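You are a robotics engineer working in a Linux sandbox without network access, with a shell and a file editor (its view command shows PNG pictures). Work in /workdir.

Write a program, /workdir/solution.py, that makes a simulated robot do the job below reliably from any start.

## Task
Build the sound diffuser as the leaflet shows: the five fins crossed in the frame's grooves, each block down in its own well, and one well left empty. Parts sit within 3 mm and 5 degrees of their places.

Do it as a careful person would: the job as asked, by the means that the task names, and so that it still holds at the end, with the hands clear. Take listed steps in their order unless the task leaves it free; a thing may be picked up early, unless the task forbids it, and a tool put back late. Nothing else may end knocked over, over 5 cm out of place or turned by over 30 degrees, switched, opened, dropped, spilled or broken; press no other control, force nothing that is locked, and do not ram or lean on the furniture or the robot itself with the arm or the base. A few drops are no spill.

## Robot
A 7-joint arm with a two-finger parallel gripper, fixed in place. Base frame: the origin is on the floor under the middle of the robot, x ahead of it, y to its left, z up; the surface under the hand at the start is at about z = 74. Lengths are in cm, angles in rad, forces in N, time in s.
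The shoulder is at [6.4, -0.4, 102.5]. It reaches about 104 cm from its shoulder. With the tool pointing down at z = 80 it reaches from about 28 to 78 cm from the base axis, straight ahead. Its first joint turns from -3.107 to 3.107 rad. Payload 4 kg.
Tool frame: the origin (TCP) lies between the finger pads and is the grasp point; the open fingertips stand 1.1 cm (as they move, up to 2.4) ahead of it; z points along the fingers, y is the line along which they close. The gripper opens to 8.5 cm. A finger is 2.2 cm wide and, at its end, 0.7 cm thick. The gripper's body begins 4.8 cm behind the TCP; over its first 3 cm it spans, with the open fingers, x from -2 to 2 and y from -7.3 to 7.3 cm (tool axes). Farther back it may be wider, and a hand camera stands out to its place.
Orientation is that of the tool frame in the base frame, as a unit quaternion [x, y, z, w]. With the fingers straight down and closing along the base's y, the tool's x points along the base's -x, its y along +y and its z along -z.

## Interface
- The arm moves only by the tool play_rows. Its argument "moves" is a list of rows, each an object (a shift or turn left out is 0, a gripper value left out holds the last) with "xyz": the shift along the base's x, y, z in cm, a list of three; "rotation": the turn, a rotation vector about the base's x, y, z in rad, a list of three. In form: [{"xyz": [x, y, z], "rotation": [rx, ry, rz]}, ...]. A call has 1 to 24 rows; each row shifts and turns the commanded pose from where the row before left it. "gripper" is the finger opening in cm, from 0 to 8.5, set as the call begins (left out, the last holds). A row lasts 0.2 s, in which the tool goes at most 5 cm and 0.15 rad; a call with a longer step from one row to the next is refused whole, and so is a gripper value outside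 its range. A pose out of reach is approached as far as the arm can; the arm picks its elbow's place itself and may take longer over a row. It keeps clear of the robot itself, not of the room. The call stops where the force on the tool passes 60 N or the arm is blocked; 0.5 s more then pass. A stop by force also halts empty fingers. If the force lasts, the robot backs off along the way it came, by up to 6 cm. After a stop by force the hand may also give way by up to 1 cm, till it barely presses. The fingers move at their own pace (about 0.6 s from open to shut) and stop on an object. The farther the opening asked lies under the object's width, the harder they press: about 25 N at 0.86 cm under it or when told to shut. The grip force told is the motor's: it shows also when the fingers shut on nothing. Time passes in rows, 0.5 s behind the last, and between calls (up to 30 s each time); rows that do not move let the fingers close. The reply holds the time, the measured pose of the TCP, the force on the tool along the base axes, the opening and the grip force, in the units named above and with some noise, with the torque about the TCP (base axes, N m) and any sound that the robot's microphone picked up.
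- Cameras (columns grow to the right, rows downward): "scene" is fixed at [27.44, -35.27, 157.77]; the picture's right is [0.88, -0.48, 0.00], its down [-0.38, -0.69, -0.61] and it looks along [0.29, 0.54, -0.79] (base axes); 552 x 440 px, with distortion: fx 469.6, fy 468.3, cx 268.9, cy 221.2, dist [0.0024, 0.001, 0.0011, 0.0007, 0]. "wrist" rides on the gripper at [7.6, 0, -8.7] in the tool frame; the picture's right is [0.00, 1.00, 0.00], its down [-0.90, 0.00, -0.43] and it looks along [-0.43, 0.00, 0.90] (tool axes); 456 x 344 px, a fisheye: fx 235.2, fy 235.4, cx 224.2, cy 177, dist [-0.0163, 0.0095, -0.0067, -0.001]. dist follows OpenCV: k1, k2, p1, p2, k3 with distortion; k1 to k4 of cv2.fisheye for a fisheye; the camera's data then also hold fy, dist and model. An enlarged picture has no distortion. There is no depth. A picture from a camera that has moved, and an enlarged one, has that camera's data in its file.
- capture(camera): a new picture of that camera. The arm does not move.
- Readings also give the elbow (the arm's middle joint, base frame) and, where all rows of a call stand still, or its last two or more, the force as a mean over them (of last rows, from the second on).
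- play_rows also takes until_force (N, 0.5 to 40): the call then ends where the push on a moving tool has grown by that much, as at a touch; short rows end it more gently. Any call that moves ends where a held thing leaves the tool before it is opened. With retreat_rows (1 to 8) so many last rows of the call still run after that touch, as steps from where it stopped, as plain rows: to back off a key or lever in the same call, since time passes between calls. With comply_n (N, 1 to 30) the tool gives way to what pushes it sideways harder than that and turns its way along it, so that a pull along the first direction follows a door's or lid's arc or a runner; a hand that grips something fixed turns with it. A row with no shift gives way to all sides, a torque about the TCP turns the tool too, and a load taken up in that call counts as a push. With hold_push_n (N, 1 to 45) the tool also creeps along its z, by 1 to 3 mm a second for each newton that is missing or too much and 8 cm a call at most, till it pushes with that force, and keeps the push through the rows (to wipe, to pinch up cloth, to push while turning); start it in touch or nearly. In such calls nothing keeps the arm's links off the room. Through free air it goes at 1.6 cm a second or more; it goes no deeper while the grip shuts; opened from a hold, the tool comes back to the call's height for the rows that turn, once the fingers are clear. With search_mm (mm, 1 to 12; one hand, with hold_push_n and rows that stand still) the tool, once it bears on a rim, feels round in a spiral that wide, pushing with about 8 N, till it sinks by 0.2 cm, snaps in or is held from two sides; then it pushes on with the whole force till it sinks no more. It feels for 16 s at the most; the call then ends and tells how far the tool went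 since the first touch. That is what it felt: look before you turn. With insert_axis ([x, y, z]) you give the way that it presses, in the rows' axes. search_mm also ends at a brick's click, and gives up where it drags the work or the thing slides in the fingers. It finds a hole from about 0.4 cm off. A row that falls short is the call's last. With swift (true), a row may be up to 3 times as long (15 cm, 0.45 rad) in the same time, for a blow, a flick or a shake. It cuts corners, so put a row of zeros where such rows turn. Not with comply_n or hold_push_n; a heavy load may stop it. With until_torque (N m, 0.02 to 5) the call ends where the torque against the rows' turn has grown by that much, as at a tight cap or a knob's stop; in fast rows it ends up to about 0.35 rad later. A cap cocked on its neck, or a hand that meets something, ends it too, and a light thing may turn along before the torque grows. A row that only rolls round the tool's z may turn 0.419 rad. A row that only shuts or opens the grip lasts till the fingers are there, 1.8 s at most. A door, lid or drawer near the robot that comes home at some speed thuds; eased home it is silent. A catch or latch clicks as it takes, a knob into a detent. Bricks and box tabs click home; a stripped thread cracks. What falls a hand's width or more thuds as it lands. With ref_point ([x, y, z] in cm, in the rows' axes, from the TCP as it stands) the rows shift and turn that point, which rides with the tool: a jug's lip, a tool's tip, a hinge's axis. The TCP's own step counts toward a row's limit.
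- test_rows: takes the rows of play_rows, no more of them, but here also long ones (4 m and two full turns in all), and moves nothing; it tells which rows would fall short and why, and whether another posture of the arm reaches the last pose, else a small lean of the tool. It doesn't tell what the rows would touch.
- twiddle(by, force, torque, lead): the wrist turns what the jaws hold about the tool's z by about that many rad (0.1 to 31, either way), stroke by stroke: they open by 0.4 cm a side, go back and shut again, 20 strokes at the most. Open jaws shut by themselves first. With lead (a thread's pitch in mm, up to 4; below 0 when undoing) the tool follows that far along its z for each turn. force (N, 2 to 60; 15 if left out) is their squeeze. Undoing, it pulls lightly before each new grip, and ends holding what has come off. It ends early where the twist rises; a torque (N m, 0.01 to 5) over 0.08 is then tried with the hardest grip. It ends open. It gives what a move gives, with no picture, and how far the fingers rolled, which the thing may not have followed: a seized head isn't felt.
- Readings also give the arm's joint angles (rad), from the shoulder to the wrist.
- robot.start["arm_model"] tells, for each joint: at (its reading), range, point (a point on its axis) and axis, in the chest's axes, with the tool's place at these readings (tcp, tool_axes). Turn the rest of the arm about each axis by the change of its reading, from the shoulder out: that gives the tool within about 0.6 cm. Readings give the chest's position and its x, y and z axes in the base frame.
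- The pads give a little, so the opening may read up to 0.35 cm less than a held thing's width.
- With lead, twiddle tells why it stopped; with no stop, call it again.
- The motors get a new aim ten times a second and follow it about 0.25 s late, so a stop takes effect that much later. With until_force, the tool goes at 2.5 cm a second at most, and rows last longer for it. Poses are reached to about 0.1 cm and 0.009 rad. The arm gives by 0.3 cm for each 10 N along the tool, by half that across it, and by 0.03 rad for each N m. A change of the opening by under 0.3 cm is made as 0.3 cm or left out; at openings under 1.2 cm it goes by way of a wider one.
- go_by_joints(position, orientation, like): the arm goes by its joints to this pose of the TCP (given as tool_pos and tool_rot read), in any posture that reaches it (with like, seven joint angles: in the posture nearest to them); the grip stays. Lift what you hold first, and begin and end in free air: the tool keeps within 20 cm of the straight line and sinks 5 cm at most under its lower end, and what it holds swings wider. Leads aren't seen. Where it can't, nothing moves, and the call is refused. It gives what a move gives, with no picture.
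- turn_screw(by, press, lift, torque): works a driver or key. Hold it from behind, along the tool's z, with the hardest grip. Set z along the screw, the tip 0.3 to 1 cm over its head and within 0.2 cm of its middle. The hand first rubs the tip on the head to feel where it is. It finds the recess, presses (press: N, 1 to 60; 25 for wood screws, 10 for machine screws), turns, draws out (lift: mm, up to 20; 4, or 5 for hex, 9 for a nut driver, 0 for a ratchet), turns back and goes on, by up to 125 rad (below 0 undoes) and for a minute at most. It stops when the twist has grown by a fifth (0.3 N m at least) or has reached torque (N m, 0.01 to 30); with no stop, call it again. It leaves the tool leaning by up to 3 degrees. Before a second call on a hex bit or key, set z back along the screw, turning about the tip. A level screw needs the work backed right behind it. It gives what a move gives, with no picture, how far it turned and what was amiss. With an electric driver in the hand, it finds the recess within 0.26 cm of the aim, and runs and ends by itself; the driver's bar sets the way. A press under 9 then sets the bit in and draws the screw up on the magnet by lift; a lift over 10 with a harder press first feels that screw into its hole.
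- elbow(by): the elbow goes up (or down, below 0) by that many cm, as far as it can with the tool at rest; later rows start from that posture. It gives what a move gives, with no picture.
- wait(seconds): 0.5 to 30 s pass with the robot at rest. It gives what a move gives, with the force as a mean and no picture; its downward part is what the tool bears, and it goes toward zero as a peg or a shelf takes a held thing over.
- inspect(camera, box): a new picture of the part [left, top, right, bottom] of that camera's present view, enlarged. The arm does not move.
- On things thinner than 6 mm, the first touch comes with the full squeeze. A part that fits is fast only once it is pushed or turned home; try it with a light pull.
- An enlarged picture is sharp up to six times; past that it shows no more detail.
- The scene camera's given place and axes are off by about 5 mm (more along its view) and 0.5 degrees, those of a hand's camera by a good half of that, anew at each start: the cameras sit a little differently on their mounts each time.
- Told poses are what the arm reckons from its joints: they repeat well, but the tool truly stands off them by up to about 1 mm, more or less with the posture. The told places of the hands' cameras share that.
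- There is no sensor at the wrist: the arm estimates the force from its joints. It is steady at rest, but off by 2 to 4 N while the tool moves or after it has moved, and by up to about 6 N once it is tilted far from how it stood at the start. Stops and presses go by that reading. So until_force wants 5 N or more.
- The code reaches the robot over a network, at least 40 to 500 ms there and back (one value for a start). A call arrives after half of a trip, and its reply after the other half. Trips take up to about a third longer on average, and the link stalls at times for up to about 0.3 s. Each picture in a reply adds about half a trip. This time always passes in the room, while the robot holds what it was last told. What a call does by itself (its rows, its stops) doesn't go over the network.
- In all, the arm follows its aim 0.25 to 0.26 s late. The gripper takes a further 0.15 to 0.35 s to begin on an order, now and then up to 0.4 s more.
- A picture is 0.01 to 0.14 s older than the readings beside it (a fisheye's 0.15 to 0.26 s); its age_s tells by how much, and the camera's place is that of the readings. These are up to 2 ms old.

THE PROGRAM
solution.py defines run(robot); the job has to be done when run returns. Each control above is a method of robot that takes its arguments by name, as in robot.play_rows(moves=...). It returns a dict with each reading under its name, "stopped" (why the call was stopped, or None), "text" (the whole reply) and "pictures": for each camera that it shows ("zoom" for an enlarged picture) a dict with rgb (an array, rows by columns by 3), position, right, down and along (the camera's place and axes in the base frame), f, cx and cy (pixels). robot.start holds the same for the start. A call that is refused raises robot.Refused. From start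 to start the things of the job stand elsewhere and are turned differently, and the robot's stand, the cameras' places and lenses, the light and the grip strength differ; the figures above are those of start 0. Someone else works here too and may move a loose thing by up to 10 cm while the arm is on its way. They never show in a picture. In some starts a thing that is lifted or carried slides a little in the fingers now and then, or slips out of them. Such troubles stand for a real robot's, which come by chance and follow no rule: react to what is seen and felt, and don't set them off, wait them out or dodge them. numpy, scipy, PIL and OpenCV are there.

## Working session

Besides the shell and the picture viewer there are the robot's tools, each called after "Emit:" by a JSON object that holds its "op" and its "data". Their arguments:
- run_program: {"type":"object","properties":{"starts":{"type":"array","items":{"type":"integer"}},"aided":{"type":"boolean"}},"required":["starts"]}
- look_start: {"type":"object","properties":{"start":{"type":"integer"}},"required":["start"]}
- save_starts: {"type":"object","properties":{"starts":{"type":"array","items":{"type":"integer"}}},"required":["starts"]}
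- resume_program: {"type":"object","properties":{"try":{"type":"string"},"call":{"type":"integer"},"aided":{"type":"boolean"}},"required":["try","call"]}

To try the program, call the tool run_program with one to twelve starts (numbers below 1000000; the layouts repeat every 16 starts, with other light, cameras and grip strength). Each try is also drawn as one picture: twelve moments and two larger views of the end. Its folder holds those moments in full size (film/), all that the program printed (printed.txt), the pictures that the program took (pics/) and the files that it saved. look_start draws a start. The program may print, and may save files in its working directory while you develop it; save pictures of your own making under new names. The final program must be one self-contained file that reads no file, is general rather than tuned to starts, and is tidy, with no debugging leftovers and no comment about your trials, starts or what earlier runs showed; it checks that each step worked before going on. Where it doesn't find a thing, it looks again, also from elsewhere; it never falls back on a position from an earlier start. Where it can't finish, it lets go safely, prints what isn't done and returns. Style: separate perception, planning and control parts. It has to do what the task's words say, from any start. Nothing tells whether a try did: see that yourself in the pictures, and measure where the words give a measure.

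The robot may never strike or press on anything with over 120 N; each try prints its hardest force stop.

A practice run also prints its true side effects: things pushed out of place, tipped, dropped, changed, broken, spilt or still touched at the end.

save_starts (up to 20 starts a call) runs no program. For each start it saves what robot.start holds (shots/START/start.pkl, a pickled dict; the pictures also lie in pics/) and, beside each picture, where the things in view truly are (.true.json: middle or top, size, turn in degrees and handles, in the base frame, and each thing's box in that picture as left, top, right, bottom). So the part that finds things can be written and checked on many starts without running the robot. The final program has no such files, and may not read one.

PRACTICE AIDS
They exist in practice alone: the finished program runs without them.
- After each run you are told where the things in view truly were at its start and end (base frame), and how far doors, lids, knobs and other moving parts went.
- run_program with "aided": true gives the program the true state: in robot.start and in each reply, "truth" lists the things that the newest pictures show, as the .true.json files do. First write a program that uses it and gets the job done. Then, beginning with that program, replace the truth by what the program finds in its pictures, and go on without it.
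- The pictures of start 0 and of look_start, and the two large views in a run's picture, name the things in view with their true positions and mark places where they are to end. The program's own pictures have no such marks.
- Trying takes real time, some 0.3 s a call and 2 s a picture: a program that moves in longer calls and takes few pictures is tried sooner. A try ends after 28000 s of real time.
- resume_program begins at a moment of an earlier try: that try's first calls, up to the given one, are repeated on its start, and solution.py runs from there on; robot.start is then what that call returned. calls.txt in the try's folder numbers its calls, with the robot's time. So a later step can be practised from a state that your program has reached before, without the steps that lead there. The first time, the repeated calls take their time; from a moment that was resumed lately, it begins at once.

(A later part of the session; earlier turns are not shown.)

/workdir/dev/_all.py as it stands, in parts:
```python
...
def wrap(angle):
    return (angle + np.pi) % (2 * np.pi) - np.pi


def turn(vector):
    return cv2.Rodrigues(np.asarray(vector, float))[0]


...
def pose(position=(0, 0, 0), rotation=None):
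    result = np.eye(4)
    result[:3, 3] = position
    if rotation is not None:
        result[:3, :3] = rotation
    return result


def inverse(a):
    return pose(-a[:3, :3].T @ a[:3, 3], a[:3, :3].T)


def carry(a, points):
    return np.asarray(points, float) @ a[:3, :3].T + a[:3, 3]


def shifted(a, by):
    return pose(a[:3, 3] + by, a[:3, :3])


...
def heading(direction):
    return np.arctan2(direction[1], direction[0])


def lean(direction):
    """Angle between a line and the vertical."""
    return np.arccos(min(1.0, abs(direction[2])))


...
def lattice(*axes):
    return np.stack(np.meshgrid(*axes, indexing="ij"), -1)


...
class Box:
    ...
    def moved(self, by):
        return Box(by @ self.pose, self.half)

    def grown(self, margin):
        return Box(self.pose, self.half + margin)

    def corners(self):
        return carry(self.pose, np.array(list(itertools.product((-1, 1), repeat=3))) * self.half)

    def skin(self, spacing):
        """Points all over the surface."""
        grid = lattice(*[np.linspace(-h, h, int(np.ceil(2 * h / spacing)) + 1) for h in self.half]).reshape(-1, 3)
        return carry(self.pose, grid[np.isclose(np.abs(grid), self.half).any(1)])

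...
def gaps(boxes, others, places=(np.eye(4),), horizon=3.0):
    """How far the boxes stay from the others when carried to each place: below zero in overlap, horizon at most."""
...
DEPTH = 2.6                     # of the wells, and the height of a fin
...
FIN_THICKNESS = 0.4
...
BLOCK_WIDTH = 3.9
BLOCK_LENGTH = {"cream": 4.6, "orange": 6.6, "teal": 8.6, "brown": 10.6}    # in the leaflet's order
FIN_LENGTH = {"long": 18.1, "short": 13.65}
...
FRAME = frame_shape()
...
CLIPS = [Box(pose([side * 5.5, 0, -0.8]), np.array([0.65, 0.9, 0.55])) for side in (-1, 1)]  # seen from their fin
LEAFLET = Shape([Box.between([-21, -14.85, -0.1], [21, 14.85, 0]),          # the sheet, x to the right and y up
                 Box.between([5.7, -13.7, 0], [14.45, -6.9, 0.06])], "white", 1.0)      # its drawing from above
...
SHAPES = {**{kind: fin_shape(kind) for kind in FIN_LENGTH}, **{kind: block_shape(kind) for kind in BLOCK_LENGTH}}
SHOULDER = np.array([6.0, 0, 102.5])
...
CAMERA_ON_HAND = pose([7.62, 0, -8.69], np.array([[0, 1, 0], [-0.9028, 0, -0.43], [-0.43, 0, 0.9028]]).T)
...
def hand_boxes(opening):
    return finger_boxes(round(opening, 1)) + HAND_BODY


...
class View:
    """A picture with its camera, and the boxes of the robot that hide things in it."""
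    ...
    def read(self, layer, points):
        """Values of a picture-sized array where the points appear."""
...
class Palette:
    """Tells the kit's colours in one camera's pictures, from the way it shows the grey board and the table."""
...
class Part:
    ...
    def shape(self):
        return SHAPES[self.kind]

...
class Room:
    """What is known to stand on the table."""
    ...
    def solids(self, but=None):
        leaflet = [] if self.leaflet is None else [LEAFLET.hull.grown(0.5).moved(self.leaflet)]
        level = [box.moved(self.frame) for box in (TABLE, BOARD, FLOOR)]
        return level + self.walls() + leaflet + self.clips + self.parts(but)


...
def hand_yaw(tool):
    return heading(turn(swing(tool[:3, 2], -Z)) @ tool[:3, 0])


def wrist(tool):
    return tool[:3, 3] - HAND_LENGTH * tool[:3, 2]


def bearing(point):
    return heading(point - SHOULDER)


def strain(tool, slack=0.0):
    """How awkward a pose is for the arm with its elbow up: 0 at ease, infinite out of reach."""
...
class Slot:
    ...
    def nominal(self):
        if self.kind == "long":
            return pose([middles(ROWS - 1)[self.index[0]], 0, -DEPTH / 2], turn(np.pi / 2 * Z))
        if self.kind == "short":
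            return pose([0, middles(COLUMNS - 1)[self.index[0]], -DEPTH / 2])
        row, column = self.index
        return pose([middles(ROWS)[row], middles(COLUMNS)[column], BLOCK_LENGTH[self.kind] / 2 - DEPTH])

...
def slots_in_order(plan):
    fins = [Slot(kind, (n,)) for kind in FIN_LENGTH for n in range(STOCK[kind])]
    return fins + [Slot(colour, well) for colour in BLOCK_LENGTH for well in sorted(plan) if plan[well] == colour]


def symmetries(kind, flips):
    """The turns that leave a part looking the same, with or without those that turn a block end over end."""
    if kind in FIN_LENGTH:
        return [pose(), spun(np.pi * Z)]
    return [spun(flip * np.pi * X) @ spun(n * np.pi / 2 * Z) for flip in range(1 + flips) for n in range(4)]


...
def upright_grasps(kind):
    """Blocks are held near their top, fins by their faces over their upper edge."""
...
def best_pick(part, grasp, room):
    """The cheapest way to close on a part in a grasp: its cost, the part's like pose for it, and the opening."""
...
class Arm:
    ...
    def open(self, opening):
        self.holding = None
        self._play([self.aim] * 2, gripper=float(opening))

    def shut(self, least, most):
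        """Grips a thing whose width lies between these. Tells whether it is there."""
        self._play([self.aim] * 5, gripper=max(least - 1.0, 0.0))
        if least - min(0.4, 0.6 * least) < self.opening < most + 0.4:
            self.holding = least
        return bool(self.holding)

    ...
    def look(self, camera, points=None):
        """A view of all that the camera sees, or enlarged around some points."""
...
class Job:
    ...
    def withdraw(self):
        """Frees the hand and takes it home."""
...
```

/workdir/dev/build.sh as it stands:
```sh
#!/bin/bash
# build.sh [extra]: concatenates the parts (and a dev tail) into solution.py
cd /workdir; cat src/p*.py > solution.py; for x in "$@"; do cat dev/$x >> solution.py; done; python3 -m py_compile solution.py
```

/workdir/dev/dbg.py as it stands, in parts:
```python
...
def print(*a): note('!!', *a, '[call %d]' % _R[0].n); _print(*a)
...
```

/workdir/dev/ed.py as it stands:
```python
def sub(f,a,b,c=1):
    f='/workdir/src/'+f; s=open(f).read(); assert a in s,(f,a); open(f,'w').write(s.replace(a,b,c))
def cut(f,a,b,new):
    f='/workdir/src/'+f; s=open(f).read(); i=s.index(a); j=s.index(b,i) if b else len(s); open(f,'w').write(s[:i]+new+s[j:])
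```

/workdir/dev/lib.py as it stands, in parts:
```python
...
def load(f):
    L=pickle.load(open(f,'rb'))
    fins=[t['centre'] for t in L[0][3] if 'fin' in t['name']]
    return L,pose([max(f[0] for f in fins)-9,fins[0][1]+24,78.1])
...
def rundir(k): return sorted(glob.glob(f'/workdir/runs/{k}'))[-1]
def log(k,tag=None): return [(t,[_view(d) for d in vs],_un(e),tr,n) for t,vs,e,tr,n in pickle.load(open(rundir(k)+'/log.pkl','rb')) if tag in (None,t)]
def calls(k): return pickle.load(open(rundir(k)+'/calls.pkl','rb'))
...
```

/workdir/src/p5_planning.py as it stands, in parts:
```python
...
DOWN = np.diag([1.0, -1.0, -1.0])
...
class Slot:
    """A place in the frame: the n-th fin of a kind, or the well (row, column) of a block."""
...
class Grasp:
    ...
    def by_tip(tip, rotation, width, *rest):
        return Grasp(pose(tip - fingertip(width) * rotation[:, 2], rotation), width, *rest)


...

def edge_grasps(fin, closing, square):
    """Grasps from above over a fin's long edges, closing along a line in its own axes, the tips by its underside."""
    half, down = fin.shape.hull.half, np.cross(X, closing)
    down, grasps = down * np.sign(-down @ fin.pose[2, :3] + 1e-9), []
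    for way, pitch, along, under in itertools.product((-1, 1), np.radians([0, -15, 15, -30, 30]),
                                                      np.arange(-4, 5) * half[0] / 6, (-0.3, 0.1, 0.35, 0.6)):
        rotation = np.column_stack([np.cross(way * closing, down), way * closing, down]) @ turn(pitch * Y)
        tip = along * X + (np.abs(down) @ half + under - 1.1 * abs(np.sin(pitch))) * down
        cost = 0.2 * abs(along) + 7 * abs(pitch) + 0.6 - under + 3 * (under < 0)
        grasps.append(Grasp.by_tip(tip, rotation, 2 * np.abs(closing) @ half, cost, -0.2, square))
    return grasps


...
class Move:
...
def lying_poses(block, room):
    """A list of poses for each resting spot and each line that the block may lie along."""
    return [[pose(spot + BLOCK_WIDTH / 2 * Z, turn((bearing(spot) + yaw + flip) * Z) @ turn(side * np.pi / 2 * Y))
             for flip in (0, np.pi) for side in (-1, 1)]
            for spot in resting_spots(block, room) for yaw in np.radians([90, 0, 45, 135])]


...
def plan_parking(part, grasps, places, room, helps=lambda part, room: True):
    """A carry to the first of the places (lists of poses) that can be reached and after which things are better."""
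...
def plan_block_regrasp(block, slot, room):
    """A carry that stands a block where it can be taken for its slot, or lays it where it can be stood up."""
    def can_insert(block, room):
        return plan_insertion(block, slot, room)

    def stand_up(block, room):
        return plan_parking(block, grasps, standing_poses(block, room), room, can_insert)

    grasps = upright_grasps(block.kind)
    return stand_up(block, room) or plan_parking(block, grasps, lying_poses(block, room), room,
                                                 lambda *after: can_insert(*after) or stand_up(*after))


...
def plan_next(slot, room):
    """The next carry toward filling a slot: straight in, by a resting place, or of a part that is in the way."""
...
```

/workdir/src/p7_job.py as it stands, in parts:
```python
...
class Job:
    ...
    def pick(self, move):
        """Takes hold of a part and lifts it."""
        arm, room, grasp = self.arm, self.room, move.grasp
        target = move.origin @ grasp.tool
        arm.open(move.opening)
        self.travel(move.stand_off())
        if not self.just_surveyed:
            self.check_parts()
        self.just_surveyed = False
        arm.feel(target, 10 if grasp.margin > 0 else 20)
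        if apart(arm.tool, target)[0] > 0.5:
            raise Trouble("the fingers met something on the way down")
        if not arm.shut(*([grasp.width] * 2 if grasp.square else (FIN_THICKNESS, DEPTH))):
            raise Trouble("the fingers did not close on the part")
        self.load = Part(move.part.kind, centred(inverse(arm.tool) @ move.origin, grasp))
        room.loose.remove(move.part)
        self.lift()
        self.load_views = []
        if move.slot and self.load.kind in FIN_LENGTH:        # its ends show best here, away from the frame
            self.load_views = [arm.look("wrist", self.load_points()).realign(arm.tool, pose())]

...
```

```bash
cd /workdir; pkill -f t39.py; cat > /tmp/v.py <<'EOF'
exec(open('/workdir/dev/lib.py').read())
tag,views,room,tr,n=log('023_start208','survey')[-1]
b=room.loose[0]; print(b.pose, 'bearing',np.degrees(bearing(b.pose[:3,3])),'axis',np.degrees(heading(b.pose[:3,2])))
print('leaflet',room.leaflet, carry(room.leaflet,LEAFLET.hull.corners()))
print('gap to leaflet',gaps([b.box],[LEAFLET.hull.moved(room.leaflet)],horizon=9.))
for g in upright_grasps('brown'):
    origins=[b.pose@s for s in symmetries('brown',True)]
    for o in origins:
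        t=o@g.tool
        if t[2,2]<-0.1 and abs(t[2,1])<.3:
            s=strain(t); gl=gaps(hand_boxes(4.9),[LEAFLET.hull.grown(.5).moved(room.leaflet)],[t],3.)[0]; gt=gaps(hand_boxes(4.9),room.solids(b)[:3],[t],3.)[0]
            if np.linalg.norm(wrist(t)-SHOULDER)<76: print(f'lean {np.degrees(lean(t[:3,2])):.0f} at {t[:3,3]} span {np.linalg.norm(wrist(t)-SHOULDER):.1f} yaw {np.degrees(wrap(hand_yaw(t)-bearing(t[:3,3]))):.0f} strain {s:.2f} leaflet {gl:.2f} ground {gt:.2f} pick {best_pick(b,g,room)[0]:.1f}')
EOF
python3 /tmp/v.py
```

```text
[[-0.821 -0.    -0.571 77.434]
 [-0.571 -0.     0.821 37.717]
 [-0.     1.     0.    76.83 ]
 [ 0.     0.     0.     1.   ]] bearing 27.833791005627713 axis 124.78514100544561
leaflet [[-0.009  0.497 -0.868 86.429]
 [-1.     0.007  0.014 12.039]
 [ 0.013  0.868  0.497 87.587]
 [ 0.     0.     0.     1.   ]] [[ 79.328  32.937  74.382]
 [ 79.189  32.939  74.461]
 [ 94.081  33.133 100.158]
 [ 93.942  33.135 100.237]
 [ 78.95   -9.058  74.917]
 [ 78.811  -9.055  74.997]
 [ 93.703  -8.862 100.693]
 [ 93.564  -8.86  100.773]]
gap to leaflet [-0.23]
```

```bash
cd /workdir; cat > /tmp/e.py <<'EOF'
exec(open('/workdir/dev/ed.py').read())
f='p5_planning.py'
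sub(f,'''def edge_grasps(fin, closing, square):''','''def slanting_grasps(kind):
    """Grasps across a block that lies with its x up, with the hand leaning over it to reach farther out."""
    return [Grasp.by_tip(along * Z - depth * turn(roll * Z) @ X, turn(roll * Z) @ turn((np.pi / 2 + pitch) * Y) @ DOWN,
                         BLOCK_WIDTH * (np.cos(roll) + abs(np.sin(roll))),
                         5 + 2 * abs(roll) + abs(pitch) + 0.3 * abs(along) - depth, square=False)
            for roll in np.radians([-28, -19, -10, 10, 19, 28]) for pitch in np.radians([-35, -15, 0, 15, 35])
            for along in np.array([-0.25, 0, 0.25]) * BLOCK_LENGTH[kind] for depth in (-0.1, 0.4, 0.9)]


def edge_grasps(fin, closing, square):''')
sub(f,'''    grasps = upright_grasps(block.kind)
    return stand_up(block, room) or plan_parking(block, grasps, lying_poses(block, room), room,
                                                 lambda *after: can_insert(*after) or stand_up(*after))
''','''    grasps = upright_grasps(block.kind)
    return stand_up(block, room) or plan_parking(block, grasps + slanting_grasps(block.kind), lying_poses(block, room),
                                                 room, lambda *after: can_insert(*after) or stand_up(*after))
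''')
f='p7_job.py'
sub(f,'''        if not arm.shut(*([grasp.width] * 2 if grasp.square else (FIN_THICKNESS, DEPTH))):
''','''        thin, thick, _ = np.sort(2 * move.part.shape.hull.half)
        if not arm.shut(*([grasp.width] * 2 if grasp.square else (thin, np.hypot(thin, thick)))):
''')
EOF
python3 /tmp/e.py; cat > /tmp/v.py <<'EOF'
exec(open('/workdir/dev/lib.py').read())
tag,views,room,tr,n=log('023_start208','survey')[-1]
t0=time.time()
m=plan_next(Slot('brown',(2,1)),room); print(time.time()-t0,m.cost,m.grasp,m.origin@m.grasp.tool,m.goal,m.goal@m.grasp.tool,sep='\n')
EOF
python3 /tmp/v.py; cat dev/t13b.py | head -40
```

```text
exec(open('/workdir/dev/lib.py').read())
import json
PLAN={}
for r,row in zip((2,1,0),('tcbo','ob.t','ctoc')):
    for c,k in zip((3,2,1,0),row):
        if k!='.': PLAN[r,c]={x[0]:x for x in BLOCK_LENGTH}[k]
for n in (3,):
    tr=json.load(open(glob.glob(f'/workdir/shots/{n}/pics/*scene*.true.json')[0])); tr=tr if isinstance(tr,list) else tr.get('things',tr)
    fins=[t['centre'] for t in tr if 'fin' in t['name']]; F=pose([max(f[0] for f in fins)-9,fins[0][1]+24,78.3])
    room=Room(F,F@pose([18.2,0,-3.7],turn(-np.pi/2*Z)@turn(np.radians(60)*X))@pose(14.85*Y))
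    room.bare_spots=carry(F,lattice(np.arange(-32,-21,3),np.arange(-33,34,3),[-4.3]).reshape(-1,3))
    for t in tr:
        k=t['name'].split()[0]
        if k not in SHAPES: continue
        R=turn(np.radians(t['yaw'])*Z)
        if t['tilt']>40: R=R@turn(np.radians(t['tilt'])*Y); print('   lying',k,t['centre'],t['yaw'],t['tilt'])
        room.loose.append(Part(k,pose(t['centre'],R)))
    out=[]; t0=time.time(); tool=home_pose(0)
    try:
      for slot in slots_in_order(PLAN):
        for i in range(4):
            m=plan_next(slot,room); g=m.grasp.tool
            out.append(f"{m.part.kind[0]}{np.degrees(np.arcsin(g[0,2])):.0f}"+(f'@{carry(g,2.3*Z)[0]:.1f}' if m.part.kind in FIN_LENGTH else '')+('' if m.slot else 'P')+(f"({m.cost:.1f})" if m.cost>2 else ''))

            print(slot,m.part.pose[:3,3],m.goal[:3,3],m.goal[:3,2],m.cost,m.slot)
            room.loose.remove(m.part)
            if m.slot: room.placed[slot]=Part(m.part.kind,m.goal); break
            room.loose.append(Part(m.part.kind,m.goal))
    except Trouble as e: out.append(str(e))
    print(n,F[:2,3],round(time.time()-t0),' '.join(out))Traceback (most recent call last):
  File "/tmp/v.py", line 4, in <module>
    m=plan_next(Slot('brown',(2,1)),room); print(time.time()-t0,m.cost,m.grasp,m.origin@m.grasp.tool,m.goal,m.goal@m.grasp.tool,sep='\n')
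  File "/workdir/dev/_all.py", line 1537, in plan_next
    or cheapest(regrasp(part, slot, room) for part in parts))
       ~~~~~~~~^^^^^^^^^^^^^^^^^^^^^^^^^^^^^^^^^^^^^^^^^^^^^
  File "/workdir/dev/_all.py", line 1526, in cheapest
    return min(filter(None, moves), key=lambda move: move.cost, default=None)
  File "/workdir/dev/_all.py", line 1537, in <genexpr>
    or cheapest(regrasp(part, slot, room) for part in parts))
                ~~~~~~~^^^^^^^^^^^^^^^^^^
  File "/workdir/dev/_all.py", line 1491, in plan_block_regrasp
    return stand_up(block, room) or plan_parking(block, grasps + slanting_grasps(block.kind), lying_poses(block, room),
                                                                 ~~~~~~~~~~~~~~~^^^^^^^^^^^^
  File "/workdir/dev/_all.py", line 1282, in slanting_grasps
    return [Grasp.by_tip(along * Z - depth * turn(roll * Z) @ X, turn(roll * Z) @ turn((np.pi / 2 + pitch) * Y) @ DOWN,
            ~~~~~~~~~~~~^^^^^^^^^^^^^^^^^^^^^^^^^^^^^^^^^^^^^^^^^^^^^^^^^^^^^^^^^^^^^^^^^^^^^^^^^^^^^^^^^^^^^^^^^^^^^^^
                         BLOCK_WIDTH * (np.cos(roll) + abs(np.sin(roll))),
                         ^^^^^^^^^^^^^^^^^^^^^^^^^^^^^^^^^^^^^^^^^^^^^^^^^
                         5 + 2 * abs(roll) + abs(pitch) + 0.3 * abs(along) - depth, square=False)
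                         ^^^^^^^^^^^^^^^^^^^^^^^^^^^^^^^^^^^^^^^^^^^^^^^^^^^^^^^^^^^^^^^^^^^^^^^^
TypeError: Grasp.by_tip() got an unexpected keyword argument 'square'
```

```bash
cd /workdir; cat > /tmp/e.py <<'EOF'
exec(open('/workdir/dev/ed.py').read())
f='p5_planning.py'
sub(f,'''0.3 * abs(along) - depth, square=False)''','''0.3 * abs(along) - depth, 0.15, False)''')
EOF
python3 /tmp/e.py; python3 /tmp/v.py
```

```text
4.935407876968384
5.745745899657503
Grasp(tool=array([[ 0.   , -0.326, -0.946,  1.623],
       [-0.   , -0.946,  0.326, -0.559],
       [-1.   ,  0.   , -0.   ,  0.   ],
       [ 0.   ,  0.   ,  0.   ,  1.   ]]), width=np.float64(4.957238247220246), cost=np.float64(5.2632251157578445), margin=0.15, square=False)
[[ 0.571 -0.777  0.267 76.975]
 [-0.821 -0.539  0.186 37.398]
 [-0.    -0.326 -0.946 78.453]
 [ 0.     0.     0.     1.   ]]
[[-0.    -0.702  0.712 37.719]
 [ 0.    -0.712 -0.702 32.168]
 [ 1.     0.     0.    75.93 ]
 [ 0.     0.     0.     1.   ]]
[[-0.712  0.664 -0.229 38.112]
 [ 0.702  0.673 -0.232 32.566]
 [-0.    -0.326 -0.946 77.553]
 [ 0.     0.     0.     1.   ]]
```

```bash
cd /workdir; cat > dev/t43.py <<'EOF'
# Monte Carlo: can a dropped block be taken?
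exec(open('/workdir/dev/lib.py').read())
import json,sys
PLAN={}
for r,row in zip((2,1,0),('tcbo','ob.t','ctoc')):
    for c,k in zip((3,2,1,0),row):
        if k!='.': PLAN[r,c]={x[0]:x for x in BLOCK_LENGTH}[k]
SL=slots_in_order(PLAN)
def make(n):
    tr=json.load(open(glob.glob(f'/workdir/shots/{n}/pics/*scene*.true.json')[0])); tr=tr if isinstance(tr,list) else tr.get('things',tr)
    fins=[t['centre'] for t in tr if 'fin' in t['name']]; F=pose([max(f[0] for f in fins)-9,fins[0][1]+24,78.3])
    room=Room(F,F@pose([18.2,0,-3.7],turn(-np.pi/2*Z)@turn(np.radians(60)*X))@pose(14.85*Y))
    room.bare_spots=carry(F,lattice(np.arange(-32,-21,3),np.arange(-33,34,3),[-4.3]).reshape(-1,3))
    for t in tr:
        k=t['name'].split()[0]
        if k not in SHAPES: continue
        R=turn(np.radians(t['yaw'])*Z)
        if t['tilt']>40: R=R@turn(np.radians(t['tilt'])*Y)
        room.loose.append(Part(k,pose(t['centre'],R)))
    return room
if __name__=='__main__':
  rng=np.random.default_rng(int(sys.argv[1]))
  for trial in range(int(sys.argv[2])):
    n=rng.integers(16); room=make(n); i=rng.integers(8,16)
    for slot in SL[:i]:
        p=min((p for p in room.loose if p.kind==slot.kind),key=lambda p:np.linalg.norm(p.pose[:3,3]-room.frame[:3,3])); room.loose.remove(p); room.placed[slot]=Part(slot.kind,room.frame@slot.nominal())
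    slot=SL[i]; p=min((p for p in room.loose if p.kind==slot.kind),key=lambda p:np.linalg.norm(p.pose[:3,3]-room.frame[:3,3])); room.loose.remove(p)
    for k in range(200):
        c=p.pose[:3,3]+(room.frame[:3,3]-p.pose[:3,3])*rng.uniform(0,1)**2+rng.normal(0,6,3); l=carry(inverse(room.frame),c); on=(np.abs(l[:2])<[17,35]).all()
        c[2]=74.9+1.95-0.9*(not on)
        q=Part(slot.kind,pose(c,turn(rng.uniform(0,6.3)*Z)@turn(np.pi/2*Y)))
        if gaps([q.box],room.solids()[1:2]*(not on)+[FRAME.hull.moved(room.frame)]+room.solids()[7:])[0]>0: break
    room.loose.append(q); out=[]; t0=time.time()
    try:
        while True:
            m=plan_next(slot,room); out.append(m.part.kind[0]+('*' if m.part is q else '')+('' if m.slot else 'P')+('' if m.grasp.square else 'S'))
            room.loose.remove(m.part)
            if m.slot:
                room.placed[slot]=Part(m.part.kind,m.goal)
                nxt=[s for s in SL if s not in room.placed and s.kind==slot.kind]
                if not nxt: break
                slot=nxt[0]
            else: room.loose.append(Part(m.part.kind,m.goal))
            if len(out)>9: out.append('LOOP'); break
    except Trouble as e: out.append('FAIL')
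    print(trial,n,q.kind,c.round(1),'d %.0f'%np.hypot(*(c-SHOULDER)[:2]),'rel',(c-room.frame[:3,3])[:2].round(0),'ang %.0f'%(np.degrees(heading(q.pose[:3,2])-bearing(c))%180),' '.join(out),round(time.time()-t0),flush=True)
EOF
(timeout 550 python3 dev/t43.py 1 150 > /tmp/m1.txt &) ; timeout 550 python3 dev/t43.py 2 150 > /tmp/m2.txt; wc -l /tmp/m?.txt; grep -hE 'FAIL|LOOP|S' /tmp/m?.txt
```

```text
  141 /tmp/m1.txt
  150 /tmp/m2.txt
  291 total
13 14 brown [66.3 41.6 76.9] d 73 rel [ 6. 28.] ang 91 bP b b*PS b 11
40 6 orange [49.7  7.7 76.9] d 44 rel [-11.  -6.] ang 88 FAIL 100
41 6 brown [77.  41.  76.9] d 82 rel [16. 27.] ang 92 b*PS b 3
62 0 brown [72.2 35.7 76.9] d 75 rel [12. 22.] ang 92 b b*PS b 4
69 8 brown [91.7 20.9 76. ] d 88 rel [26. 22.] ang 43 FAIL 12
71 9 orange [60.3 -7.7 76.9] d 55 rel [-0. 18.] ang 123 o o*PS o 5
104 13 orange [59.  43.8 76.9] d 69 rel [-2. 30.] ang 41 o*PS o 5
135 2 teal [79.6 -9.8 76.9] d 74 rel [14.  6.] ang 97 t t t*PS t 4
22 6 brown [67.9 53.4 76. ] d 82 rel [ 7. 39.] ang 119 b*PS b 5
48 5 teal [71.1 32.3 76.9] d 73 rel [10. 18.] ang 83 t*PS t 4
57 13 brown [90.3 34.8 76. ] d 91 rel [30. 21.] ang 153 FAIL 14
65 5 brown [66.9 43.  76.9] d 75 rel [ 6. 29.] ang 98 b*PS b 4
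75 1 teal [56.1 26.1 76.9] d 56 rel [-5. 12.] ang 154 t t FAIL 35
76 1 brown [67.5 40.7 76.9] d 74 rel [ 7. 27.] ang 102 bP b b*PS b 11
107 0 brown [63.5 26.6 76.9] d 63 rel [ 3. 13.] ang 153 b FAIL 27
```

```bash
cd /workdir; cat dev/x_resume.py; sed -n 645,652p runs/023_start208/calls.txt | cut -c1-150; cat dev/x_drop2.py
```

```text
_run3 = _run
def _run(robot):
    start = dict(robot.start)
    start['pictures'] = {c: robot.capture(camera=c)['pictures'][c] for c in ('scene', 'wrist')}
    robot.start = start
    _run3(robot)
645 1287.3 s play_rows
646 1289.6 s play_rows
647 1291.1 s play_rows
648 1295.9 s play_rows
649 1297.5 s play_rows
650 1299.8 s play_rows
651 1300.7 s play_rows
652 1305.5 s play_rows

_travel, _D = Job.travel, {}
def _t(self, target):
    if 'rng' not in _D:
        _D['rng'] = np.random.default_rng(int(self.arm.robot.start['pictures']['scene']['rgb'].sum()) + _SEED)
        _D['left'] = set(_D['rng'].choice(_AMONG, _DROPS, replace=False).tolist())
    n = len(self.room.placed)
    if self.load and n in _D['left']:
        _D['left'].discard(n)
        route = plan_route(self.arm.aim, target, hand_boxes(self.arm.opening) + [self.load.box], self.room)
        path = [self.arm.aim] + sum(route, []); k = int(max(0, _D['rng'].uniform(0.3, 1)) * len(path))
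        self.arm.follow(path[:k + 1])
        try: self.arm.follow([drawn_in(shifted(self.arm.aim, 2.0 * Z)) @ spun(_D['rng'].uniform(-0.2, 0.2, 3))])
        except Trouble: pass
        note('    DROP at', carry(inverse(self.room.frame) @ self.arm.tool @ self.load.pose, [0, 0, 0]))
        self.arm.open(self.arm.holding + 0.6)
        raise Trouble('DROPPED')
    return _travel(self, target)
Job.travel = _t
_adv = Job.advance
class _Done(Exception): pass
def _a(self, slot):
    if len(self.room.placed) >= _UNTIL: raise _Done()
    return _adv(self, slot)
Job.advance = _a
_survey = Job.survey
def _s(self):
    _D['n'] = _D.get('n', 0) + 1
    if _D['n'] > _SURVEYS: raise _Done()
    return _survey(self)
Job.survey = _s
_run2 = _run
def _run(robot):
    try: _run2(robot)
    except _Done: pass
```

```bash
cd /workdir; dev/build.sh dbg.py x_resume.py
```

```text
(no output)
```

Emit:
{"op": "resume_program", "data": {"try": "023_start208", "call": 652}}

```text
start 208: the program ran to its end; ended at 1397 s after 36 calls; force stops 0; side effects: none; picture: runs/024_start208/film.png
truly, at the start (base frame, cm): long fin middle [49.7, -10.0, 76.2], turned -90.0 degrees; long fin middle [54.7, -10.0, 76.2], turned -90.0 degrees; short fin middle [59.7, -10.0, 76.2], turned -90.0 degrees; short fin middle [64.7, -10.0, 76.2], turned -90.0 degrees; short fin middle [69.7, -10.0, 76.2], turned -90.0 degrees; cream block middle [41.1, 48.5, 76.7], turned 102.0 degrees; cream block middle [48.2, 40.6, 77.2], turned 84.0 degrees; cream block middle [41.2, 23.0, 76.3], turned 75.0 degrees; orange block middle [56.3, 45.0, 78.2], turned -90.0 degrees; orange block middle [56.3, 37.5, 78.2], turned -90.0 degrees; orange block middle [56.3, 30.0, 78.2],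 turned -90.0 degrees; teal block middle [63.9, 45.0, 79.2], turned -90.0 degrees; teal block middle [62.5, 38.8, 79.2], turned 6.0 degrees; teal block middle [66.3, 30.0, 79.2], turned -94.0 degrees; brown block middle [71.5, 45.0, 80.2], turned -90.0 degrees; brown block middle [71.5, 37.5, 80.2], turned -90.0 degrees
truly, at the end (base frame, cm): long fin middle [62.7, 14.0, 77.0], turned 90.0 degrees; long fin middle [58.3, 14.0, 77.0], turned 90.0 degrees; short fin middle [60.6, 18.4, 77.0], turned 0.0 degrees; short fin middle [60.6, 14.0, 77.0], turned 0.0 degrees; short fin middle [60.6, 9.6, 77.0], turned -180.0 degrees; cream block middle [65.0, 16.2, 78.0], turned 90.0 degrees; cream block middle [56.2, 7.4, 78.0], turned 90.0 degrees; cream block middle [56.1, 20.5, 78.0], turned 0.0 degrees; orange block middle [56.1, 11.7, 79.0], turned 0.0 degrees; orange block middle [60.6, 20.6, 79.0], turned -89.0 degrees; orange block middle [64.9, 7.5, 79.0], turned 180.0 degrees; teal block middle [65.0, 20.6, 80.0], turned 90.0 degrees; teal block middle [60.5, 7.4, 80.0], turned 90.0 degrees; teal block middle [56.2, 16.1, 80.0], turned 0.0 degrees; brown block middle [77.2, 37.9, 76.8], turned -146.0 degrees; brown block middle [60.5, 16.1, 81.0], turned -90.0 degrees
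Stopped: could not measure the frame. Not done: everything.
```

```bash
cd /workdir; grep -n "class View" -A48 src/p3_edges.py src/p1_geometry.py | cut -d- -f3- | head -70; grep -n "class Palette" -A12 src/p*.py | cut -c1-170
```

```text
src/p3_edges.py:5:class View:
    """A picture with its camera, and the boxes of the robot that hide things in it."""

    def __init__(self, picture, mount=None, hand=()):
        self.rgb = np.asarray(picture["rgb"], np.float32)
        axes = np.column_stack([picture["right"], picture["down"], picture["along"]])
        told = pose(picture["position"], Rotation.from_matrix(axes).as_matrix())
        self.camera = told if mount is None else told @ mount
        self.eye = self.camera[:3, 3]
        self.focal = np.array([picture["f"], picture.get("fy", picture["f"])])
        self.middle = np.array([picture["cx"], picture["cy"]])
        self.fisheye = picture.get("model") == "fisheye"
        self.distortion = picture.get("dist")
        self.size = np.array(self.rgb.shape[1::-1])
        self.hand = list(hand)
        self.likeness = {}

    def project(self, points):
        local = (points - self.eye) @ self.camera[:3, :3]
        flat = local[..., :2] / np.maximum(local[..., 2:], 1e-3)
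        square = (flat ** 2).sum(-1, keepdims=True)
        if self.fisheye:
            radius = np.sqrt(square) + 1e-9
            angle = np.arctan(radius)
            flat = flat * angle * np.polyval([*self.distortion[::-1], 1], angle ** 2) / radius
        elif self.distortion is not None:
            k1, k2, p1, p2, k3 = self.distortion
            flat = (flat * np.polyval([k3, k2, k1, 1], square) + np.array([p2, p1]) * square
                    + 2 * flat * (flat @ [p2, p1])[..., None])
        return np.clip(flat * self.focal + self.middle, -9999, 9999)

    def realign(self, seen, true):
        """Moves the camera so that what it showed at one pose lies at another."""
        change = true @ inverse(seen)
        self.camera = change @ self.camera
        self.eye, self.hand = self.camera[:3, 3], [box.moved(change) for box in self.hand]
        return self

    def within(self, pixels, border=3):
        inside = ((pixels >= border) & (pixels <= self.size - 1 - border)).all(-1)
        if self.fisheye:
            inside &= np.linalg.norm((pixels - self.middle) / self.focal, axis=-1) < 0.97
        return inside

    def sees(self, points, blockers=()):
        seen = self.within(self.project(points))
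        for box in [*self.hand, *blockers]:
            seen[seen] = ~box.hides(self.eye, points[seen])
        return seen
src/p4a_find.py:69:class Palette:
src/p4a_find.py-70-    """Tells the kit's colours in one camera's pictures, from the way it shows the grey board and the table."""
src/p4a_find.py-71-
src/p4a_find.py-72-    def __init__(self, views, frame):
src/p4a_find.py-73-        spots = lattice(np.arange(-33, 16, 1.5), np.arange(-30, 31, 1.5), [-RIM_HEIGHT]).reshape(-1, 3)
src/p4a_find.py-74-        on_board = (BOARD.distance(spots - 0.1 * Z) < 0) & (FRAME.hull.distance(spots) > 3)
src/p4a_find.py-75-        self.board_spots = carry(frame, spots[on_board])
src/p4a_find.py-76-        board = self._typical(views, self.board_spots)
src/p4a_find.py-77-        self.balance = board.mean() / board
src/p4a_find.py-78-        self.table_tint = tints(self.balance * self._typical(views, carry(frame, spots[BOARD.distance(spots) > 3])))
src/p4a_find.py-79-
src/p4a_find.py-80-    @staticmethod
src/p4a_find.py-81-    def _typical(views, spots):
```

```bash
cd /workdir; cat > dev/mkstate.py <<'EOF'
# mkstate.py RUN survey_index: writes dev/x_state.py, a tail that resumes with the logged calibration and room
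exec(open('/workdir/dev/lib.py').read())
import sys
k,i=sys.argv[1],int(sys.argv[2])
raw=[e for e in pickle.load(open(rundir(k)+'/log.pkl','rb')) if e[0]=='survey'][i]
tag,views,room,tr,n=log(k,'survey')[i]
told=[pose(c[3],Rotation.from_quat(c[4]).as_matrix())@CAMERA_ON_HAND for c in calls(k) if c[10]<=n][-40:]
M=[min((inverse(t)@v.camera for t in told),key=lambda m:np.linalg.norm(m[:3,3])) for v in views if v.fisheye]
print(np.array([m[:3,3] for m in M]).std(0), 'call',[c[0] for c in calls(k) if c[10]<=n][-1])
blob=pickle.dumps((raw[2],M[0],views[-1].camera),protocol=2)
open('/workdir/dev/x_state.py','w').write('''
_BLOB = %r
def _un(x):
    if isinstance(x,tuple) and len(x)==3 and x[0]=='@':
        cls=globals()[x[1]]; d={k:_un(v) for k,v in x[2].items()}
        if cls is Room: d['placed']={Slot(k[0],tuple(k[1])):v for k,v in d['placed'].items()}
        return cls(**d)
    if isinstance(x,dict): return {k:_un(v) for k,v in x.items()}
    if isinstance(x,list): return [_un(v) for v in x]
    return x
def _restore(self):
    room, wm, sc = pickle.loads(_BLOB)
    self.room = _un(room); self.arm.mounts['wrist'] = wm
    self.arm.mounts['scene'] = inverse(View(self.arm.robot.start['pictures']['scene']).camera) @ sc
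    self.palettes['scene'] = Palette([self.arm.look('scene')], self.room.frame)
    self.slots = slots_in_order({(r, c): {x[0]: x for x in BLOCK_LENGTH}[k] for r, row in zip((2,1,0),('tcbo','ob.t','ctoc')) for c, k in zip((3,2,1,0), row) if k != '.'})
    self.withdraw()
Job.measure_frame = _restore
Job.align_scene_camera = Job.read_leaflet = lambda self: None
''' % blob)
EOF
python3 dev/mkstate.py 023_start208 4; dev/build.sh dbg.py x_resume.py x_state.py
```

```text
[0.025 0.031 0.018] call 673
```

Emit:
{"op": "resume_program", "data": {"try": "023_start208", "call": 652}}

```text
start 208: the program ran to its end; ended at 1523 s after 103 calls; force stops 0; side effects: none; picture: runs/025_start208/film.png
truly, at the start (base frame, cm): long fin middle [49.7, -10.0, 76.2], turned -90.0 degrees; long fin middle [54.7, -10.0, 76.2], turned -90.0 degrees; short fin middle [59.7, -10.0, 76.2], turned -90.0 degrees; short fin middle [64.7, -10.0, 76.2], turned -90.0 degrees; short fin middle [69.7, -10.0, 76.2], turned -90.0 degrees; cream block middle [41.1, 48.5, 76.7], turned 102.0 degrees; cream block middle [48.2, 40.6, 77.2], turned 84.0 degrees; cream block middle [41.2, 23.0, 76.3], turned 75.0 degrees; orange block middle [56.3, 45.0, 78.2], turned -90.0 degrees; orange block middle [56.3, 37.5, 78.2], turned -90.0 degrees; orange block middle [56.3, 30.0, 78.2], turned -90.0 degrees; teal block middle [63.9, 45.0, 79.2], turned -90.0 degrees; teal block middle [62.5, 38.8, 79.2], turned 6.0 degrees; teal block middle [66.3, 30.0, 79.2], turned -94.0 degrees; brown block middle [71.5, 45.0, 80.2], turned -90.0 degrees; brown block middle [71.5, 37.5, 80.2], turned -90.0 degrees
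truly, at the end (base frame, cm): long fin middle [62.7, 14.0, 77.0], turned 90.0 degrees; long fin middle [58.3, 14.0, 77.0], turned 90.0 degrees; short fin middle [60.6, 18.4, 77.0], turned 0.0 degrees; short fin middle [60.6, 14.0, 77.0], turned 0.0 degrees; short fin middle [60.6, 9.6, 77.0], turned 180.0 degrees; cream block middle [65.0, 16.2, 78.0], turned 90.0 degrees; cream block middle [56.2, 7.4, 78.0], turned 90.0 degrees; cream block middle [56.1, 20.5, 78.0], turned 0.0 degrees; orange block middle [56.1, 11.7, 79.0], turned 0.0 degrees; orange block middle [60.6, 20.6, 79.0], turned -89.0 degrees; orange block middle [64.9, 7.4, 79.0], turned 180.0 degrees; teal block middle [65.0, 20.6, 80.0], turned 90.0 degrees; teal block middle [60.5, 7.4, 80.0], turned 90.0 degrees; teal block middle [56.2, 16.1, 80.0], turned 0.0 degrees; brown block middle [65.0, 11.7, 81.0], turned 1.0 degrees; brown block middle [60.5, 16.1, 81.0], turned -90.0 degrees
```

```bash
cd /workdir; cat > dev/t44.py <<'EOF'
# Monte Carlo: can a dropped fin be taken?
import sys
exec(open('/workdir/dev/t43.py').read().split("if __name__")[0])
from scipy.optimize import minimize
rng=np.random.default_rng(int(sys.argv[1]))
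def drop(q,things):
    """lets a box sink, tilting, till it rests"""
    hull=q.shape.hull; pts=hull.skin(0.7); pts=np.concatenate([pts,hull.corners()])
    def ground(p):
        h=np.full(len(p),74.0)
        for b in things:
            l=carry(inverse(b.pose),p); 
            if abs(b.pose[2,2])>.99: h=np.where((np.abs(l[:,:2])<b.half[:2]).all(1),np.maximum(h,b.pose[2,3]+b.half[2]),h)
        return h
    def height(v):
        T=pose(q.pose[:3,3],turn(np.array([v[0],v[1],0]))@q.pose[:3,:3]); p=carry(T,pts)
        return (ground(p)-p[:,2]).max(),T
    v=np.zeros(2); s=.1
    for _ in range(300):
        w=v+rng.normal(0,s,2)*rng.choice([1,.2,.03])
        if height(w)[0]<height(v)[0] and np.linalg.norm(w)<.9: v=w
    h,T=height(v); return Part(q.kind,shifted(T,h*Z))
for trial in range(int(sys.argv[2])):
    n=rng.integers(16); room=make(n); i=rng.integers(0,5)
    room.clips=[c.moved(f.pose) for f in room.loose if f.kind in FIN_LENGTH for c in CLIPS]
    for slot in SL[:i]:
        p=min((p for p in room.loose if p.kind==slot.kind),key=lambda p:p.pose[0,3]); room.loose.remove(p); room.placed[slot]=Part(slot.kind,room.frame@slot.nominal())
    slot=SL[i]; p=min((p for p in room.loose if p.kind==slot.kind),key=lambda p:p.pose[0,3]); room.loose.remove(p)
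    u=rng.uniform(0,1)**2
    c=p.pose[:3,3]+(room.frame[:3,3]-p.pose[:3,3])*u+rng.normal(0,2,3)
    yaw=np.pi/2+(rng.choice([-1,1])*np.pi/2*u if p.kind=='short' else 0)+rng.normal(0,.3)
    q=drop(Part(slot.kind,pose(c,turn(yaw*Z)@turn(rng.choice([-1,1])*np.pi/2*X))),[b for b in room.solids() if b.half.max()<50 and abs(b.pose[2,2])>.99])
    room.loose.append(q); out=[]; t0=time.time(); c=q.pose[:3,3]
    try:
        while True:
            m=plan_next(slot,room); out.append(m.part.kind[0]+('*' if m.part is q else '')+('' if m.slot else 'P')+('' if m.grasp.square else 'S'))
            room.loose.remove(m.part)
            if m.slot:
                room.placed[slot]=Part(m.part.kind,m.goal)
                nxt=[s for s in SL if s not in room.placed and s.kind==slot.kind]
                if not nxt: break
                slot=nxt[0]
            elif m.part.kind in FIN_LENGTH and not m.grasp.square:
                room.loose.append(Part(m.part.kind,pose([*m.goal[:2,3],74.2],turn(heading(m.goal[:3,0])*Z)@turn(np.pi/2*X))))
            else: room.loose.append(Part(m.part.kind,m.goal))
            if len(out)>9: out.append('LOOP'); break
    except Trouble as e: out.append('FAIL')
    print(trial,n,i,q.kind,c.round(1),'d %.0f'%np.hypot(*(c-SHOULDER)[:2]),'rel',(c-room.frame[:3,3])[:2].round(0),'yaw %.0f tilt %.0f %.0f'%(np.degrees(heading(q.pose[:3,0]))%180,np.degrees(np.arcsin(q.pose[2,0])),np.degrees(np.arcsin(q.pose[2,2]))),' '.join(out),round(time.time()-t0),flush=True)
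EOF
(timeout 570 python3 dev/t44.py 1 150 > /tmp/m1.txt 2>&1 &) ; timeout 570 python3 dev/t44.py 2 150 > /tmp/m2.txt 2>&1; wc -l /tmp/m?.txt; cat /tmp/m?.txt | head -70
```

```text
  44 /tmp/m1.txt
  48 /tmp/m2.txt
  92 total
0 7 2 short [ 66.3 -10.9  78.5] d 61 rel [ 1. -5.] yaw 162 tilt 0 0 s*P s s s 26
1 3 0 long [59.3 -1.9 77.3] d 53 rel [-1. -1.] yaw 92 tilt -9 0 l*PS l lP l 5
2 9 1 long [ 59.4 -46.5  77.3] d 71 rel [ -1. -20.] yaw 89 tilt -12 -16 l*PS lP l 7
3 13 4 short [64.7  0.  77.5] d 59 rel [  4. -14.] yaw 126 tilt 12 -6 s*PS sP s 5
4 10 4 short [66.6 -6.8 75.8] d 61 rel [  6. -21.] yaw 56 tilt 5 5 s*P s 15
5 15 3 short [ 67.3 -34.6  75.6] d 70 rel [  7. -19.] yaw 97 tilt -1 20 s s*PS sP s 15
6 10 3 short [64.1 -9.9 75.7] d 59 rel [  3. -24.] yaw 64 tilt -1 -26 s s*PS sP s 17
7 8 3 short [67.2 -2.8 78.4] d 61 rel [ 2. -2.] yaw 0 tilt 12 -0 s*PS s sP s 24
8 4 4 short [66.4 -3.1 75.9] d 61 rel [  6. -17.] yaw 68 tilt -0 22 s*PS sP s 16
9 8 2 short [ 64.2 -15.9  77.1] d 60 rel [ -1. -15.] yaw 69 tilt 16 6 s s s*PS sP s 22
10 8 3 short [ 69.9 -16.3  77.2] d 66 rel [  4. -15.] yaw 53 tilt 15 -14 s s*PS sP s 20
11 12 3 short [ 70.5 -25.8  76. ] d 70 rel [  5. -20.] yaw 104 tilt 6 -8 s s*PS sP s 11
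12 10 4 short [61.1  9.5 78.5] d 56 rel [ 0. -4.] yaw 39 tilt 0 0 s*P s 16
13 9 0 long [ 56.5 -32.2  77.9] d 60 rel [-4. -6.] yaw 88 tilt -13 -0 l*PS l lP l 8
14 12 3 short [ 70.3 -31.1  76.2] d 71 rel [  5. -25.] yaw 84 tilt 0 0 s s*P s 15
15 7 2 short [ 67.6 -27.2  76.5] d 67 rel [  2. -21.] yaw 98 tilt -8 -21 s sP s s*PS sP s 26
16 10 4 short [68.6 -9.2 75.8] d 63 rel [  8. -23.] yaw 91 tilt 0 31 s*PS sP s 16
17 11 4 short [ 69.5 -17.2  75.8] d 66 rel [  9. -21.] yaw 65 tilt 1 -27 s*PS sP s 10
18 9 2 short [ 59.9 -51.7  76.2] d 75 rel [ -1. -26.] yaw 81 tilt 0 0 s s s*P s 18
19 5 3 short [62.1 10.3 78.5] d 57 rel [ 1. -4.] yaw 65 tilt 0 0 s*PS s tP sP s 41
20 9 3 short [ 65.3 -44.8  76.1] d 74 rel [  5. -19.] yaw 113 tilt 7 8 s s*PS sP s 14
21 8 0 long [ 54.9 -26.5  76.2] d 56 rel [-11. -25.] yaw 97 tilt 0 0 l l*P l 6
22 1 3 short [62.4 10.7 78.5] d 57 rel [ 2. -3.] yaw 8 tilt 0 0 s s*P s 9
23 11 1 long [ 56.3 -18.6  75.9] d 54 rel [ -4. -23.] yaw 83 tilt -2 19 l*PS lP l 5
24 9 0 long [ 56.2 -36.4  78.3] d 62 rel [ -5. -10.] yaw 101 tilt 14 0 l l*PS lP l 8
25 4 0 long [56.   2.5 78.4] d 50 rel [ -5. -11.] yaw 75 tilt 5 1 l*P l l 5
26 1 1 long [57.2 -6.3 75.1] d 52 rel [ -3. -20.] yaw 89 tilt 0 0 l*P l 4
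27 2 1 long [ 58.9 -40.4  76.2] d 67 rel [ -7. -24.] yaw 77 tilt 0 0 l*P l 7
28 13 4 short [67.7 -6.7 75.8] d 62 rel [  7. -21.] yaw 73 tilt 1 29 s*PS sP s 5
29 6 2 short [57.5 -9.8 76.2] d 52 rel [ -3. -24.] yaw 109 tilt 0 0 s s s*P s 5
30 6 3 short [59.7 10.5 78.5] d 55 rel [-1. -3.] yaw 23 tilt 0 0 s*P s s 6
31 7 2 short [ 64.6 -30.   76.2] d 66 rel [ -1. -24.] yaw 79 tilt 0 0 s s s*P s 17
32 12 1 long [ 58.4 -31.5  75.7] d 61 rel [ -7. -25.] yaw 74 tilt 4 -1 l*P l 4
33 4 1 long [54.1 -5.1 76.1] d 48 rel [ -7. -19.] yaw 107 tilt 0 51 l* 1
34 11 3 short [63.9 -2.5 78.5] d 58 rel [ 3. -7.] yaw 164 tilt 0 0 s s*P s 13
35 8 4 short [70.8 -9.3 78.5] d 66 rel [ 5. -8.] yaw 144 tilt 0 0 s*P s 18
36 15 2 short [ 63.3 -18.5  78.5] d 60 rel [ 3. -3.] yaw 178 tilt 0 0 s*P s s s 37
37 3 3 short [ 63.7 -23.8  75.8] d 62 rel [  3. -23.] yaw 75 tilt 5 1 s s*P s 5
38 3 1 long [ 56.9 -24.7  75.7] d 57 rel [ -4. -24.] yaw 93 tilt 2 14 l*PS lP l 5
39 4 0 long [ 53.8 -11.1  77.3] d 49 rel [ -7. -25.] yaw 90 tilt 11 -1 l*PS l lP l 8
40 14 0 long [ 53.5 -10.3  76.7] d 49 rel [ -7. -24.] yaw 94 tilt -5 -46 l*PS l lP l 8
41 0 1 long [55.   1.6 77.8] d 49 rel [ -6. -12.] yaw 90 tilt 14 -0 l*PS lP l 5
42 13 3 short [62.5 -6.1 75.6] d 57 rel [  2. -20.] yaw 81 tilt -0 24 s s*PS sP s 6
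43 12 3 short [ 73.6 -29.3  77.4] d 74 rel [  8. -23.] yaw 57 tilt 10 17 s FAIL 4
0 13 1 long [ 54.4 -12.7  76. ] d 50 rel [ -6. -27.] yaw 110 tilt -3 -24 l*PS lP l 5
1 5 1 long [59.1 10.2 78.5] d 54 rel [-2. -4.] yaw 95 tilt 0 0 l*P l 4
2 8 4 short [ 73.7 -22.6  75.8] d 71 rel [  8. -22.] yaw 90 tilt 3 17 s*PS sP s 16
3 6 1 long [ 51.8 -11.9  75.7] d 47 rel [ -9. -26.] yaw 97 tilt 3 -9 l*PS lP l 5
4 8 2 short [ 64.3 -24.7  76.2] d 63 rel [ -1. -24.] yaw 89 tilt 0 0 s s s*P s 14
5 0 0 long [51.9 -2.8 76.9] d 46 rel [ -9. -17.] yaw 60 tilt 12 0 l l*PS lP l 6
6 10 3 short [61.5 -8.8 75.7] d 56 rel [  1. -23.] yaw 86 tilt -1 24 s s*PS sP s 18
7 8 3 short [ 72.  -23.8  76.9] d 70 rel [  6. -23.] yaw 71 tilt 4 -25 s s*PS sP s 20
8 4 0 long [58.   8.  77.9] d 53 rel [-3. -6.] yaw 87 tilt -13 -0 l*PS l lP l 6
9 13 2 short [60.6  6.4 78.5] d 55 rel [-0. -8.] yaw 28 tilt 0 0 s*P s s s 7
10 10 3 short [63.1 -8.  75.8] d 58 rel [  2. -22.] yaw 84 tilt 6 -1 s s*P s 12
11 4 4 short [62.9  1.1 77.7] d 57 rel [  2. -13.] yaw 61 tilt 12 -6 s*PS sP s 15
12 9 0 long [ 47.3 -52.3  75.7] d 67 rel [-13. -26.] yaw 67 tilt 3 -2 l l*P l 7
13 1 4 short [65.   6.  78.5] d 59 rel [ 4. -8.] yaw 152 tilt 0 0 s*P s 6
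14 2 0 long [ 61.2 -33.1  78.1] d 64 rel [ -4. -17.] yaw 89 tilt 3 2 l l*P l 9
15 9 2 short [ 60.8 -33.7  78.5] d 64 rel [ 0. -8.] yaw 164 tilt 0 0 s*P s s s 18
16 10 3 short [60.9 -0.6 77.3] d 55 rel [  0. -15.] yaw 77 tilt 14 4 s s*PS sP s 17
17 12 0 long [ 58.7 -26.   76.8] d 59 rel [ -7. -20.] yaw 93 tilt -3 -51 l*PS l lP l 7
18 13 4 short [67.8  2.8 75.9] d 62 rel [  7. -11.] yaw 20 tilt -0 -42 s*PS sP s 5
19 3 2 short [60.5 -4.8 78.5] d 55 rel [-0. -4.] yaw 4 tilt 0 0 s*P s s s 7
20 3 0 long [ 49.1 -24.4  75.8] d 50 rel [-12. -23.] yaw 71 tilt 3 9 l l*PS lP l 6
21 10 3 short [62.5 -1.8 76.9] d 56 rel [  2. -16.] yaw 104 tilt 14 -6 s s*PS sP s 18
22 15 2 short [ 60.4 -31.   78.1] d 63 rel [ -0. -15.] yaw 141 tilt 3 2 s s s*P s 17
23 11 1 long [58.8 -9.5 78.3] d 54 rel [ -2. -13.] yaw 104 tilt 3 -1 l*P l 4
24 4 2 short [59.7 -7.  75.9] d 54 rel [ -1. -21.] yaw 76 tilt 6 3 s s s*PS sP s 24
25 12 3 short [ 64.7 -11.2  78.5] d 60 rel [-1. -5.] yaw 10 tilt 0 0 s s*P s 14
```

```bash
cd /workdir; grep -hE 'FAIL|LOOP|Error' /tmp/m?.txt
```

```text
43 12 3 short [ 73.6 -29.3  77.4] d 74 rel [  8. -23.] yaw 57 tilt 10 17 s FAIL 4
```

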